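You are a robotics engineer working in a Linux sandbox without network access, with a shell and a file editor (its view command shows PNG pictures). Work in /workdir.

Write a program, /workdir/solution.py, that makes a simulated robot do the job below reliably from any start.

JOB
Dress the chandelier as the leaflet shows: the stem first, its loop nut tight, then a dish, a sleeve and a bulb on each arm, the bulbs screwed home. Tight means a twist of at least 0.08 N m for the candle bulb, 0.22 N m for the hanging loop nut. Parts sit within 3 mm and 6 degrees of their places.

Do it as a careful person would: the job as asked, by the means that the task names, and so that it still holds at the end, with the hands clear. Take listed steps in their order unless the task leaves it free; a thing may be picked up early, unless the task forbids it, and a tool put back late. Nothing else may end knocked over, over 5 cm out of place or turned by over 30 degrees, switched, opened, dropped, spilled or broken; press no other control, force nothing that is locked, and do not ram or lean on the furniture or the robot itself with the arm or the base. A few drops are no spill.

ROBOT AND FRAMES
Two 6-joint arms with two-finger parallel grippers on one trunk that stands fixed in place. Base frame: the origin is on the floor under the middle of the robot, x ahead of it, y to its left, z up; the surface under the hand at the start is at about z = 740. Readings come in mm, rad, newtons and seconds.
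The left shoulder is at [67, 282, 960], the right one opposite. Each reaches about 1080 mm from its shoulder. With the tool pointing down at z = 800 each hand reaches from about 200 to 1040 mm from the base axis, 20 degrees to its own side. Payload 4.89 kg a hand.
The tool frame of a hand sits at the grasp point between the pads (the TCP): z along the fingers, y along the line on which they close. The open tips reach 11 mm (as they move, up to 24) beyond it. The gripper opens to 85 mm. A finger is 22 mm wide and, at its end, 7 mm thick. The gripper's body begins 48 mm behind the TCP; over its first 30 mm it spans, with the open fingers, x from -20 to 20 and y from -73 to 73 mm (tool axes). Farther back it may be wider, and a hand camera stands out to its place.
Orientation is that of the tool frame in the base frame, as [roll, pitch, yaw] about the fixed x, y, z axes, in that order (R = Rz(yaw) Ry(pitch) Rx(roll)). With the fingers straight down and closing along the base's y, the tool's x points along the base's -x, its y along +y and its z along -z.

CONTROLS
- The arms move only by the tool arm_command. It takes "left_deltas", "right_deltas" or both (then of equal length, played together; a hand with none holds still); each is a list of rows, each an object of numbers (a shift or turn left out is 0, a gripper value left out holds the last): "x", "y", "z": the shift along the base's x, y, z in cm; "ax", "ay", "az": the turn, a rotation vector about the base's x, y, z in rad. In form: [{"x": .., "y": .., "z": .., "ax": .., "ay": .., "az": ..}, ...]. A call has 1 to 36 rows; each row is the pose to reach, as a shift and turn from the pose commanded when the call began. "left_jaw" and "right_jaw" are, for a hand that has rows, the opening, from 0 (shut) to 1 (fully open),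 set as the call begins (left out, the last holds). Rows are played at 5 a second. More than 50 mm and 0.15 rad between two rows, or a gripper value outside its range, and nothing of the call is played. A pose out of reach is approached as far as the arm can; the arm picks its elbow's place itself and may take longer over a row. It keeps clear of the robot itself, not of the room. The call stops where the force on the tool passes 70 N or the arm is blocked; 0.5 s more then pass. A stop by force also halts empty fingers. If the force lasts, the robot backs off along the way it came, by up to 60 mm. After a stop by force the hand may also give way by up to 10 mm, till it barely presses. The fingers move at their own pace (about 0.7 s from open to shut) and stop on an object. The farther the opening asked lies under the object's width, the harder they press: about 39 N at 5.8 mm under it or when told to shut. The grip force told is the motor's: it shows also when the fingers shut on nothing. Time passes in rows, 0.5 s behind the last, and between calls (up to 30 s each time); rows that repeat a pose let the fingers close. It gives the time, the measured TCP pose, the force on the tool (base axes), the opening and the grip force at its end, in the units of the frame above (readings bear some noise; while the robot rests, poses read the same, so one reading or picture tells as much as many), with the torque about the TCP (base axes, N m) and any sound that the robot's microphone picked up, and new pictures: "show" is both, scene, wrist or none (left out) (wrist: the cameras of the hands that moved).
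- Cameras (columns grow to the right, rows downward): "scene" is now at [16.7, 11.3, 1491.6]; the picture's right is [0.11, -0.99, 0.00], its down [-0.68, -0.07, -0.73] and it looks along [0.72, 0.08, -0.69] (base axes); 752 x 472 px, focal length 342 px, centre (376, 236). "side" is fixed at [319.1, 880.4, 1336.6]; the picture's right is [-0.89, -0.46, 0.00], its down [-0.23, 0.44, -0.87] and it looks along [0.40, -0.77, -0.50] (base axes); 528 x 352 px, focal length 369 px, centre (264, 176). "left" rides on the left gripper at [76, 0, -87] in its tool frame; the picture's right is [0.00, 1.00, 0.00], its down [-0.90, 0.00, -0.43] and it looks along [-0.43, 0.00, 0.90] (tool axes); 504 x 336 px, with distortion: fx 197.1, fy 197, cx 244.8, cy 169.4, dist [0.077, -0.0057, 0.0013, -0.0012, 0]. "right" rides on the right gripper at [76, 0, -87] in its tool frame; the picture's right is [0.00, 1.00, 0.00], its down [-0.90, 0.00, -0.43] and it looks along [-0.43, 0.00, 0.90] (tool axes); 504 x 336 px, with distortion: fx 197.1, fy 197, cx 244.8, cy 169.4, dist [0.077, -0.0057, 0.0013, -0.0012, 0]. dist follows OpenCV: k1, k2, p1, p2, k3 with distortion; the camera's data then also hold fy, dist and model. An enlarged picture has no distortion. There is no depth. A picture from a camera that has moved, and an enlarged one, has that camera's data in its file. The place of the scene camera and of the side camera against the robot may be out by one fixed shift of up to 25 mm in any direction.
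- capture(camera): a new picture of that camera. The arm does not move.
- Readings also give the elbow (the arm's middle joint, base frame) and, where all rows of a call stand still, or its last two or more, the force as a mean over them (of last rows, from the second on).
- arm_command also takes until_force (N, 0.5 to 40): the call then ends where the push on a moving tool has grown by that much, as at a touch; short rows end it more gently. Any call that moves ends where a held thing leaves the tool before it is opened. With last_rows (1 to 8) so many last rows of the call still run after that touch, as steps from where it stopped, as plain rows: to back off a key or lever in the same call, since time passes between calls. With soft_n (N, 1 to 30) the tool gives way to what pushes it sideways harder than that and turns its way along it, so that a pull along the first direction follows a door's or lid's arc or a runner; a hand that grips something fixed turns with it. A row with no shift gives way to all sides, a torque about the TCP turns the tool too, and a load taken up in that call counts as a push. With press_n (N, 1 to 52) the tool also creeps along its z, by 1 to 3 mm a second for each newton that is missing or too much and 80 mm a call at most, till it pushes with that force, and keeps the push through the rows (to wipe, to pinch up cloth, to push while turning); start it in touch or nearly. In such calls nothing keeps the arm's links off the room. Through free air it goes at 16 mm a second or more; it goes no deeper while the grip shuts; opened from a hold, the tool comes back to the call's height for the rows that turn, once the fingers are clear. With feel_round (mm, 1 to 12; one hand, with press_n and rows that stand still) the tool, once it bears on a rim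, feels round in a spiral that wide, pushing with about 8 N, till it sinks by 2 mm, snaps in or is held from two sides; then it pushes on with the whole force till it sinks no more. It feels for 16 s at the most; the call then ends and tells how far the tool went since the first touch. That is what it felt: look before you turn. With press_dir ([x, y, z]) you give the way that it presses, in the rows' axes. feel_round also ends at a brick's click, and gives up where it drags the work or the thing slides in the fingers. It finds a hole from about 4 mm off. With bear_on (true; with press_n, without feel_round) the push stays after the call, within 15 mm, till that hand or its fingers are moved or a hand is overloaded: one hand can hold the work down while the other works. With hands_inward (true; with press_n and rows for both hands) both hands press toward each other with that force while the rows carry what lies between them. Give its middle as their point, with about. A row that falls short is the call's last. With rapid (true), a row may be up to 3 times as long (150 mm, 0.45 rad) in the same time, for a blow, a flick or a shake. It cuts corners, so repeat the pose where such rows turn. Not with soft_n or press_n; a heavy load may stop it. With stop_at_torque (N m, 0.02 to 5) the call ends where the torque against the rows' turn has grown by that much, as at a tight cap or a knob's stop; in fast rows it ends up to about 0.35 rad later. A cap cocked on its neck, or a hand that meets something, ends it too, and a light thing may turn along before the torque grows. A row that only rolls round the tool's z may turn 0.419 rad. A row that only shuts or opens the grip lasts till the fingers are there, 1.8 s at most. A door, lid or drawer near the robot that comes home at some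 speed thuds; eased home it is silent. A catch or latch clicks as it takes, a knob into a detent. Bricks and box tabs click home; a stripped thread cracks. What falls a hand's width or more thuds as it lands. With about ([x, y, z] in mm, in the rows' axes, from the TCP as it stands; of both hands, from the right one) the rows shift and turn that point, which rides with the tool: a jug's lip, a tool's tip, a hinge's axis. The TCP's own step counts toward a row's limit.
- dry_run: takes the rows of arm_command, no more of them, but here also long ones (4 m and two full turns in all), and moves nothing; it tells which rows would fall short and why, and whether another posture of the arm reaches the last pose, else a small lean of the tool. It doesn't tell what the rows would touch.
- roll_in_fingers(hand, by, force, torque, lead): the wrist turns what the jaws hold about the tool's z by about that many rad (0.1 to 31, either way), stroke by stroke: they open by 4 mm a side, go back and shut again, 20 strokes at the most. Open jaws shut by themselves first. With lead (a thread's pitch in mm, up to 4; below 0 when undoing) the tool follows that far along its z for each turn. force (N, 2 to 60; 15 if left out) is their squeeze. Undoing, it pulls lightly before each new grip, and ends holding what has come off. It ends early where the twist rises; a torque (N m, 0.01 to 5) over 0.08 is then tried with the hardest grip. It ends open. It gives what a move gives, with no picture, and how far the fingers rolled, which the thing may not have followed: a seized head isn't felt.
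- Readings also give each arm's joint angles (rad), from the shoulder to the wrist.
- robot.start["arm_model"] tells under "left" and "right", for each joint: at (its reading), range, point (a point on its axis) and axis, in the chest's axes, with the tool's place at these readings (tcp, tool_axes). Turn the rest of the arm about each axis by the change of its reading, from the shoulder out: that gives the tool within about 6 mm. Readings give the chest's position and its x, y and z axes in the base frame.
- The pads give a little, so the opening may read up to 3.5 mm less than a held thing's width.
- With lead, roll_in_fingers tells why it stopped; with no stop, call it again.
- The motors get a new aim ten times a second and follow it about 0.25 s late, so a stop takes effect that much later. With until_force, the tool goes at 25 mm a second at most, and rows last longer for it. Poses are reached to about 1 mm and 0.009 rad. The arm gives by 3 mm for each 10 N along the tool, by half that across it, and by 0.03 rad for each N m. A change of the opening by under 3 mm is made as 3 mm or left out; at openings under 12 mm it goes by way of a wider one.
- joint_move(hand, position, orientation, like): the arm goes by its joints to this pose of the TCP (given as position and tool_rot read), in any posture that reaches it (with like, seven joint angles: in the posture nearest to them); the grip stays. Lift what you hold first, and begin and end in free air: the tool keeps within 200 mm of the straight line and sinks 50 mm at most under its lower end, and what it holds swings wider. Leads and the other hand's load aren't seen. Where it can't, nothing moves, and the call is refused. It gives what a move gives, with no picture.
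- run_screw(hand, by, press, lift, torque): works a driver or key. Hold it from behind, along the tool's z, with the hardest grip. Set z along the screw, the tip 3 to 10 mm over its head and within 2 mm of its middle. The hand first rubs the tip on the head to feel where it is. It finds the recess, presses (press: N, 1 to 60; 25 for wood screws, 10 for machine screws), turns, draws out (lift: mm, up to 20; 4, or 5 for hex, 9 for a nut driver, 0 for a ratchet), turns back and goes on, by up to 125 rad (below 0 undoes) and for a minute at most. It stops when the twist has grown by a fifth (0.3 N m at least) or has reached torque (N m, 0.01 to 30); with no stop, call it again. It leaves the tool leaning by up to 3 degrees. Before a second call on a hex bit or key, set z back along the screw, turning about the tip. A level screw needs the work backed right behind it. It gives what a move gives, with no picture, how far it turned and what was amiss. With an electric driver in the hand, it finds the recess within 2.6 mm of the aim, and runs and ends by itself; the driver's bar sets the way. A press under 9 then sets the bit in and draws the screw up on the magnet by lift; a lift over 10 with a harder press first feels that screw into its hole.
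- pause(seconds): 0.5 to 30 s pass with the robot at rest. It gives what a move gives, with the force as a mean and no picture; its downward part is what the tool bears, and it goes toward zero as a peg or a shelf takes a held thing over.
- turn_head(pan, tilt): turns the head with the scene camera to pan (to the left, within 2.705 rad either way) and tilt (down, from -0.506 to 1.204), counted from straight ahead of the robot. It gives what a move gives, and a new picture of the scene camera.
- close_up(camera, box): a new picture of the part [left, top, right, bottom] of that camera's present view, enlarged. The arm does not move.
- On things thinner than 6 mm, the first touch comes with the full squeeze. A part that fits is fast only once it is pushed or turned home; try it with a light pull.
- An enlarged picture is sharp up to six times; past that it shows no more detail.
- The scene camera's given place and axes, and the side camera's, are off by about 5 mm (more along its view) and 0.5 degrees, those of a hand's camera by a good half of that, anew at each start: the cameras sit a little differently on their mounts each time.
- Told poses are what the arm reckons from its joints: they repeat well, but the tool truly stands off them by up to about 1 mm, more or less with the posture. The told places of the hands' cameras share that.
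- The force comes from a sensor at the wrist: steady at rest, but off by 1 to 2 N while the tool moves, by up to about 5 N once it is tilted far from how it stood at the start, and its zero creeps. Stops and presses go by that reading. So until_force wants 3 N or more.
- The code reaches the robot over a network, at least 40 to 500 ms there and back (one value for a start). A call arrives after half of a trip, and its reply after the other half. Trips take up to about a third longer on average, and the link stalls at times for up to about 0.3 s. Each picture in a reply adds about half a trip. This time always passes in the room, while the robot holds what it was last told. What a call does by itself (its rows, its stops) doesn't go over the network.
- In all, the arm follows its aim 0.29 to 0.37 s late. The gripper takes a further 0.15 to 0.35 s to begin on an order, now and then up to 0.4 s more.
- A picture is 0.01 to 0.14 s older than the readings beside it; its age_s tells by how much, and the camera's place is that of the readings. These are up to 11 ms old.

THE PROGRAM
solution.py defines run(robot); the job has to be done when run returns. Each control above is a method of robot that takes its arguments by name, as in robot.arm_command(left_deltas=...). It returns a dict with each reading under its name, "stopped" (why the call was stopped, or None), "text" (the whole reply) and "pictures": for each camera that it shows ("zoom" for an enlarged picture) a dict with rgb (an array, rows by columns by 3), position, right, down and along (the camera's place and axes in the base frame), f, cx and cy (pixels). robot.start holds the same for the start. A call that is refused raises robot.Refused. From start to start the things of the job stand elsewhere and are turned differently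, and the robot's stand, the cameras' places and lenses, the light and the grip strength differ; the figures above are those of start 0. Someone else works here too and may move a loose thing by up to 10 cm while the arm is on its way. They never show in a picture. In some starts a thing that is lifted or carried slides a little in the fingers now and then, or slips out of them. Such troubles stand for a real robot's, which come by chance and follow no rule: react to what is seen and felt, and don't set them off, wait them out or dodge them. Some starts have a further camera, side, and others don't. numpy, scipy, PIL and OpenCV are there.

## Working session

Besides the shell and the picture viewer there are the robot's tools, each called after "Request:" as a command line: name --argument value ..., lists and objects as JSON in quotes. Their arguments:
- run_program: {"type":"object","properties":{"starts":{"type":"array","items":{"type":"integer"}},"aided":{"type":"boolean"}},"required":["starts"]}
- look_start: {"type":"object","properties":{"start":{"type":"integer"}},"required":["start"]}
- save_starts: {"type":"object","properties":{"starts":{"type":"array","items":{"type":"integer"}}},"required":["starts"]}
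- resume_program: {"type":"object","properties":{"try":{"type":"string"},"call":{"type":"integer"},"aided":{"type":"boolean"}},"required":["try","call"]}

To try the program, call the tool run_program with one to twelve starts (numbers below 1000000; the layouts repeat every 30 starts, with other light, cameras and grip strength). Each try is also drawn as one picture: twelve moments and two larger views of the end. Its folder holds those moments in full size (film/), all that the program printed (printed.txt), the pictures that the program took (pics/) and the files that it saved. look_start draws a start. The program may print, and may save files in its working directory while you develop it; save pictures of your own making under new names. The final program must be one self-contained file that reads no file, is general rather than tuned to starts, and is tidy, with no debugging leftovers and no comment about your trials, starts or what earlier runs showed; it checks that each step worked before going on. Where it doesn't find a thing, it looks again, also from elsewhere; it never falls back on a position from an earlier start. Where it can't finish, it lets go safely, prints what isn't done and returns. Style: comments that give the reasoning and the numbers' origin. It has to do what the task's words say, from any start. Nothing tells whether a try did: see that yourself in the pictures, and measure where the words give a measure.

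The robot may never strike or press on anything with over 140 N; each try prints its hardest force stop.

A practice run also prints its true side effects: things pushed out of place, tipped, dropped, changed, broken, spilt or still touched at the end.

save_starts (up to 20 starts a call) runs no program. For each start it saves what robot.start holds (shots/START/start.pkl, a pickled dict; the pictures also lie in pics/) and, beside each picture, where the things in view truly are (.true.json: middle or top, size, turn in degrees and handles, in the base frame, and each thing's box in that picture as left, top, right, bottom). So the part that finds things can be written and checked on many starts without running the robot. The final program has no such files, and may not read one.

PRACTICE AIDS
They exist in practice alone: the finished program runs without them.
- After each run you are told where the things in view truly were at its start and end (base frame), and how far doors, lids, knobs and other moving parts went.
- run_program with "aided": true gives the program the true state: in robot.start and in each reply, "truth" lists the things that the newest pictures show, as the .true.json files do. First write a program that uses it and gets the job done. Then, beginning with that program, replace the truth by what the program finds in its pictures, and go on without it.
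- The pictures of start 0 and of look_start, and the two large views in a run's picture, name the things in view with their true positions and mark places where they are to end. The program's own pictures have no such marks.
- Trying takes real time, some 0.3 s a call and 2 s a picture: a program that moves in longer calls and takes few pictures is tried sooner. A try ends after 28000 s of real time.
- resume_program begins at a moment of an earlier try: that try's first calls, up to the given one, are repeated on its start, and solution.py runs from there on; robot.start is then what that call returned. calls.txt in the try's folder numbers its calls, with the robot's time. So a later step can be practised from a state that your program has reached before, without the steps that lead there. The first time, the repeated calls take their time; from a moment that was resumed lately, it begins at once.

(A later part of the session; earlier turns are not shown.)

View /workdir/v/end_zoom_022.png

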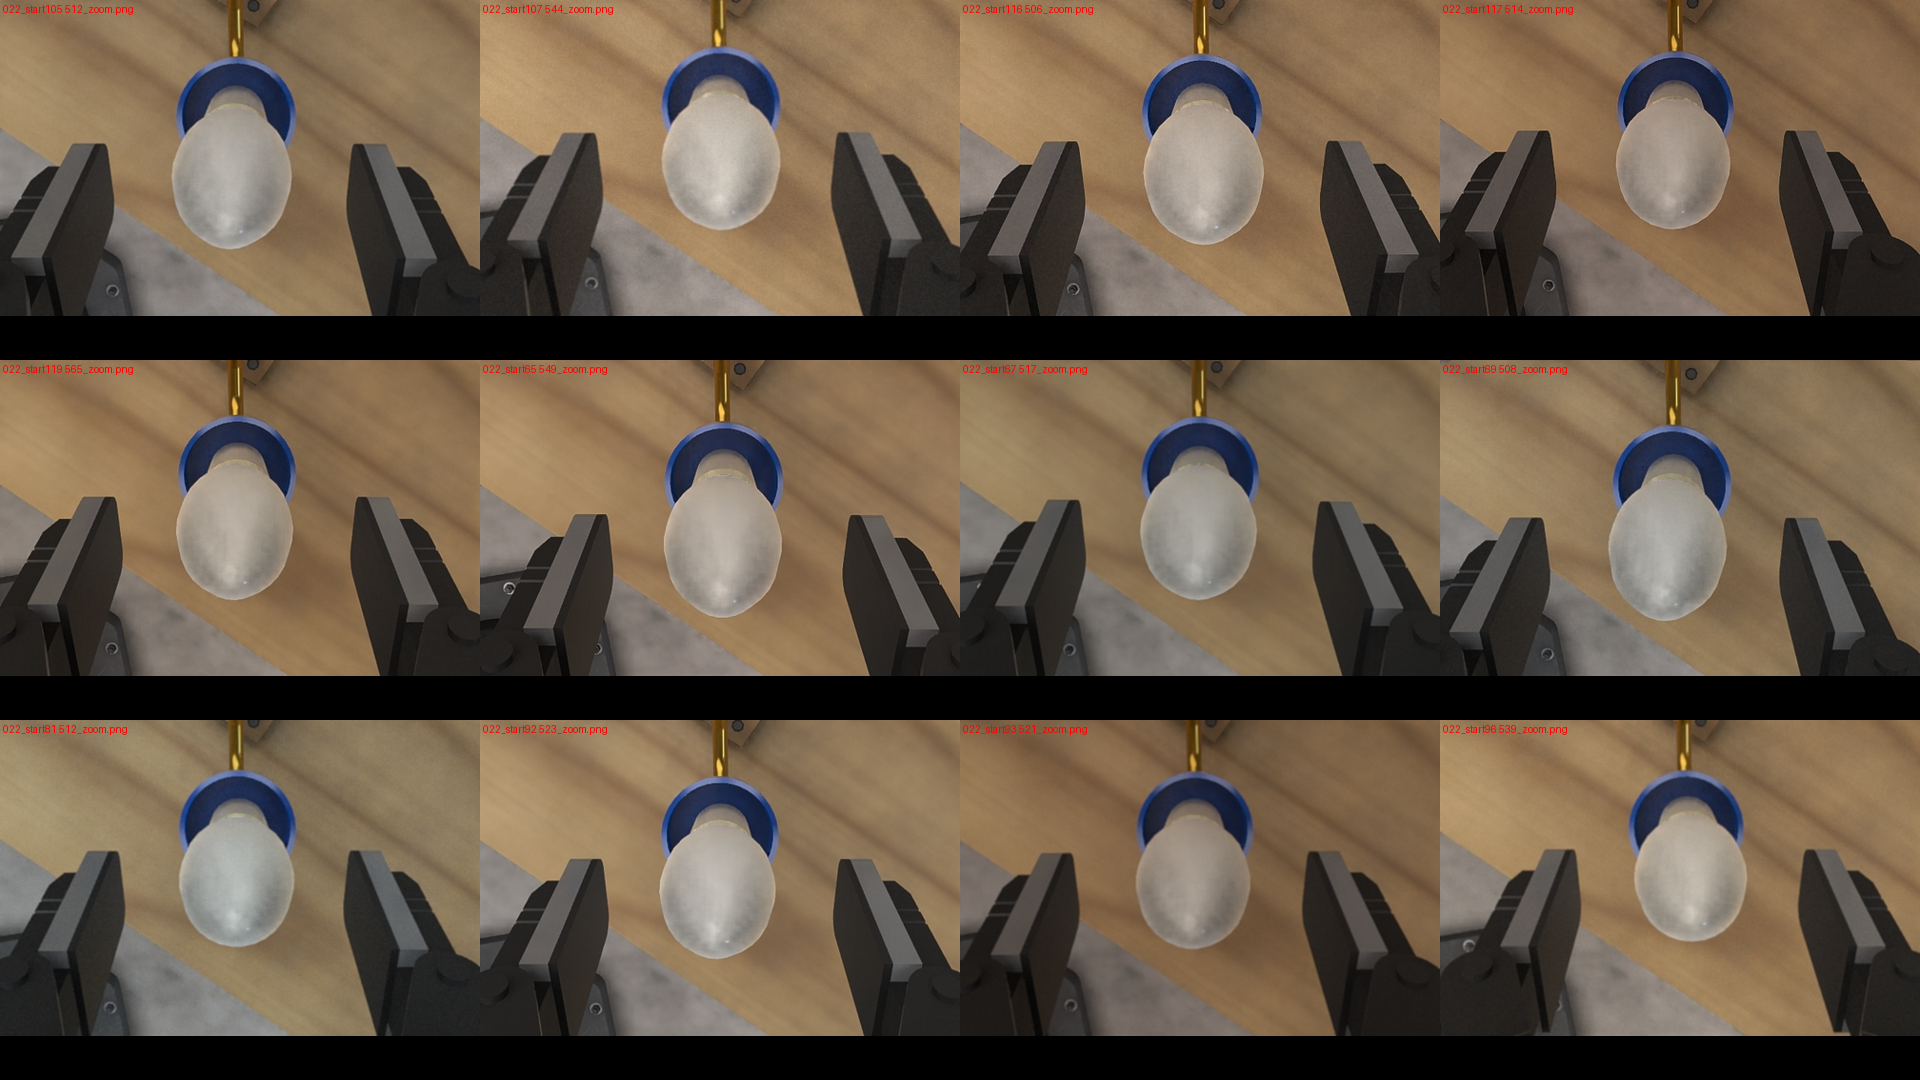

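View /workdir/v/end_film_022.png

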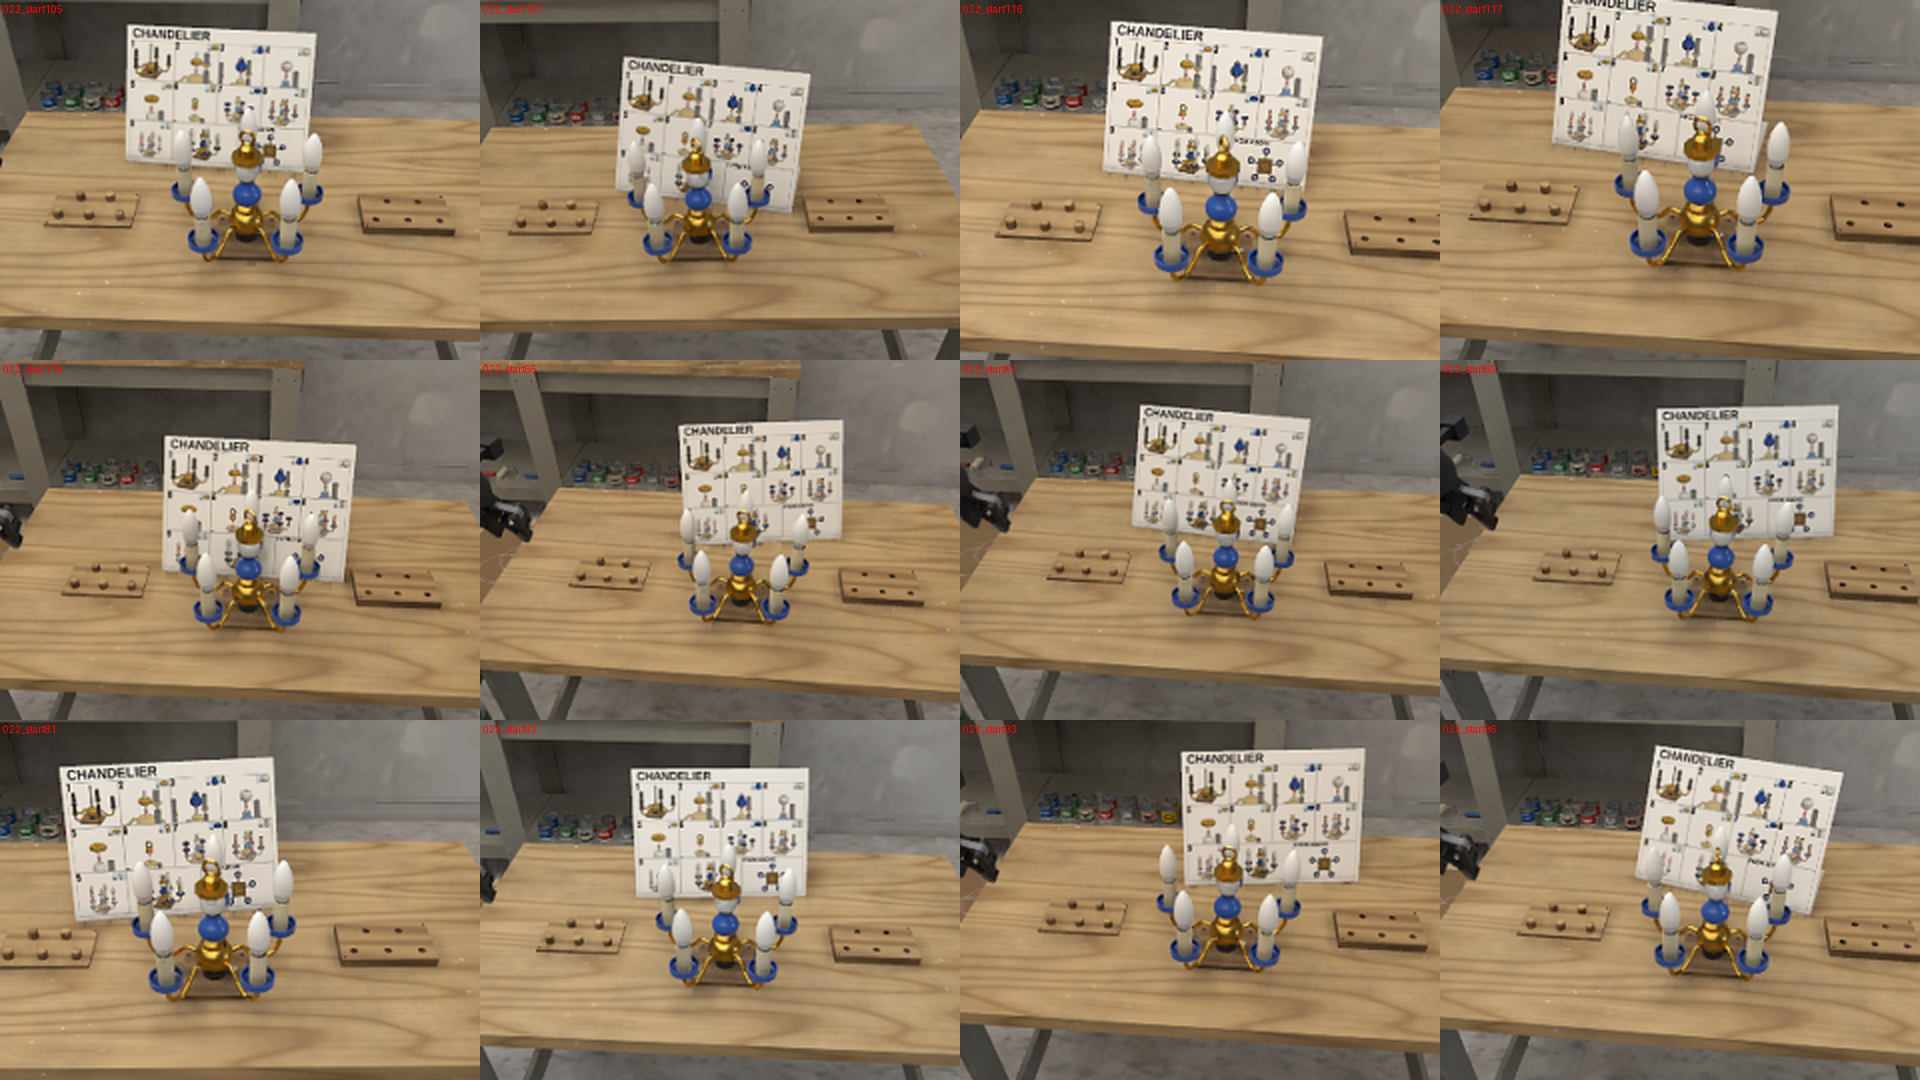

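```bash
cd /workdir && for d in runs/022_start*; do cmp -s solution.py $d/solution.py && echo -n "same " || echo -n "DIFF "; done; echo; python3 -m py_compile solution.py && echo compiles; grep -nE "open\(|pickle|truth|imwrite|\.save\(|np\.load" solution.py
```

```text
same same same same same same same same same same same same 
compiles
```

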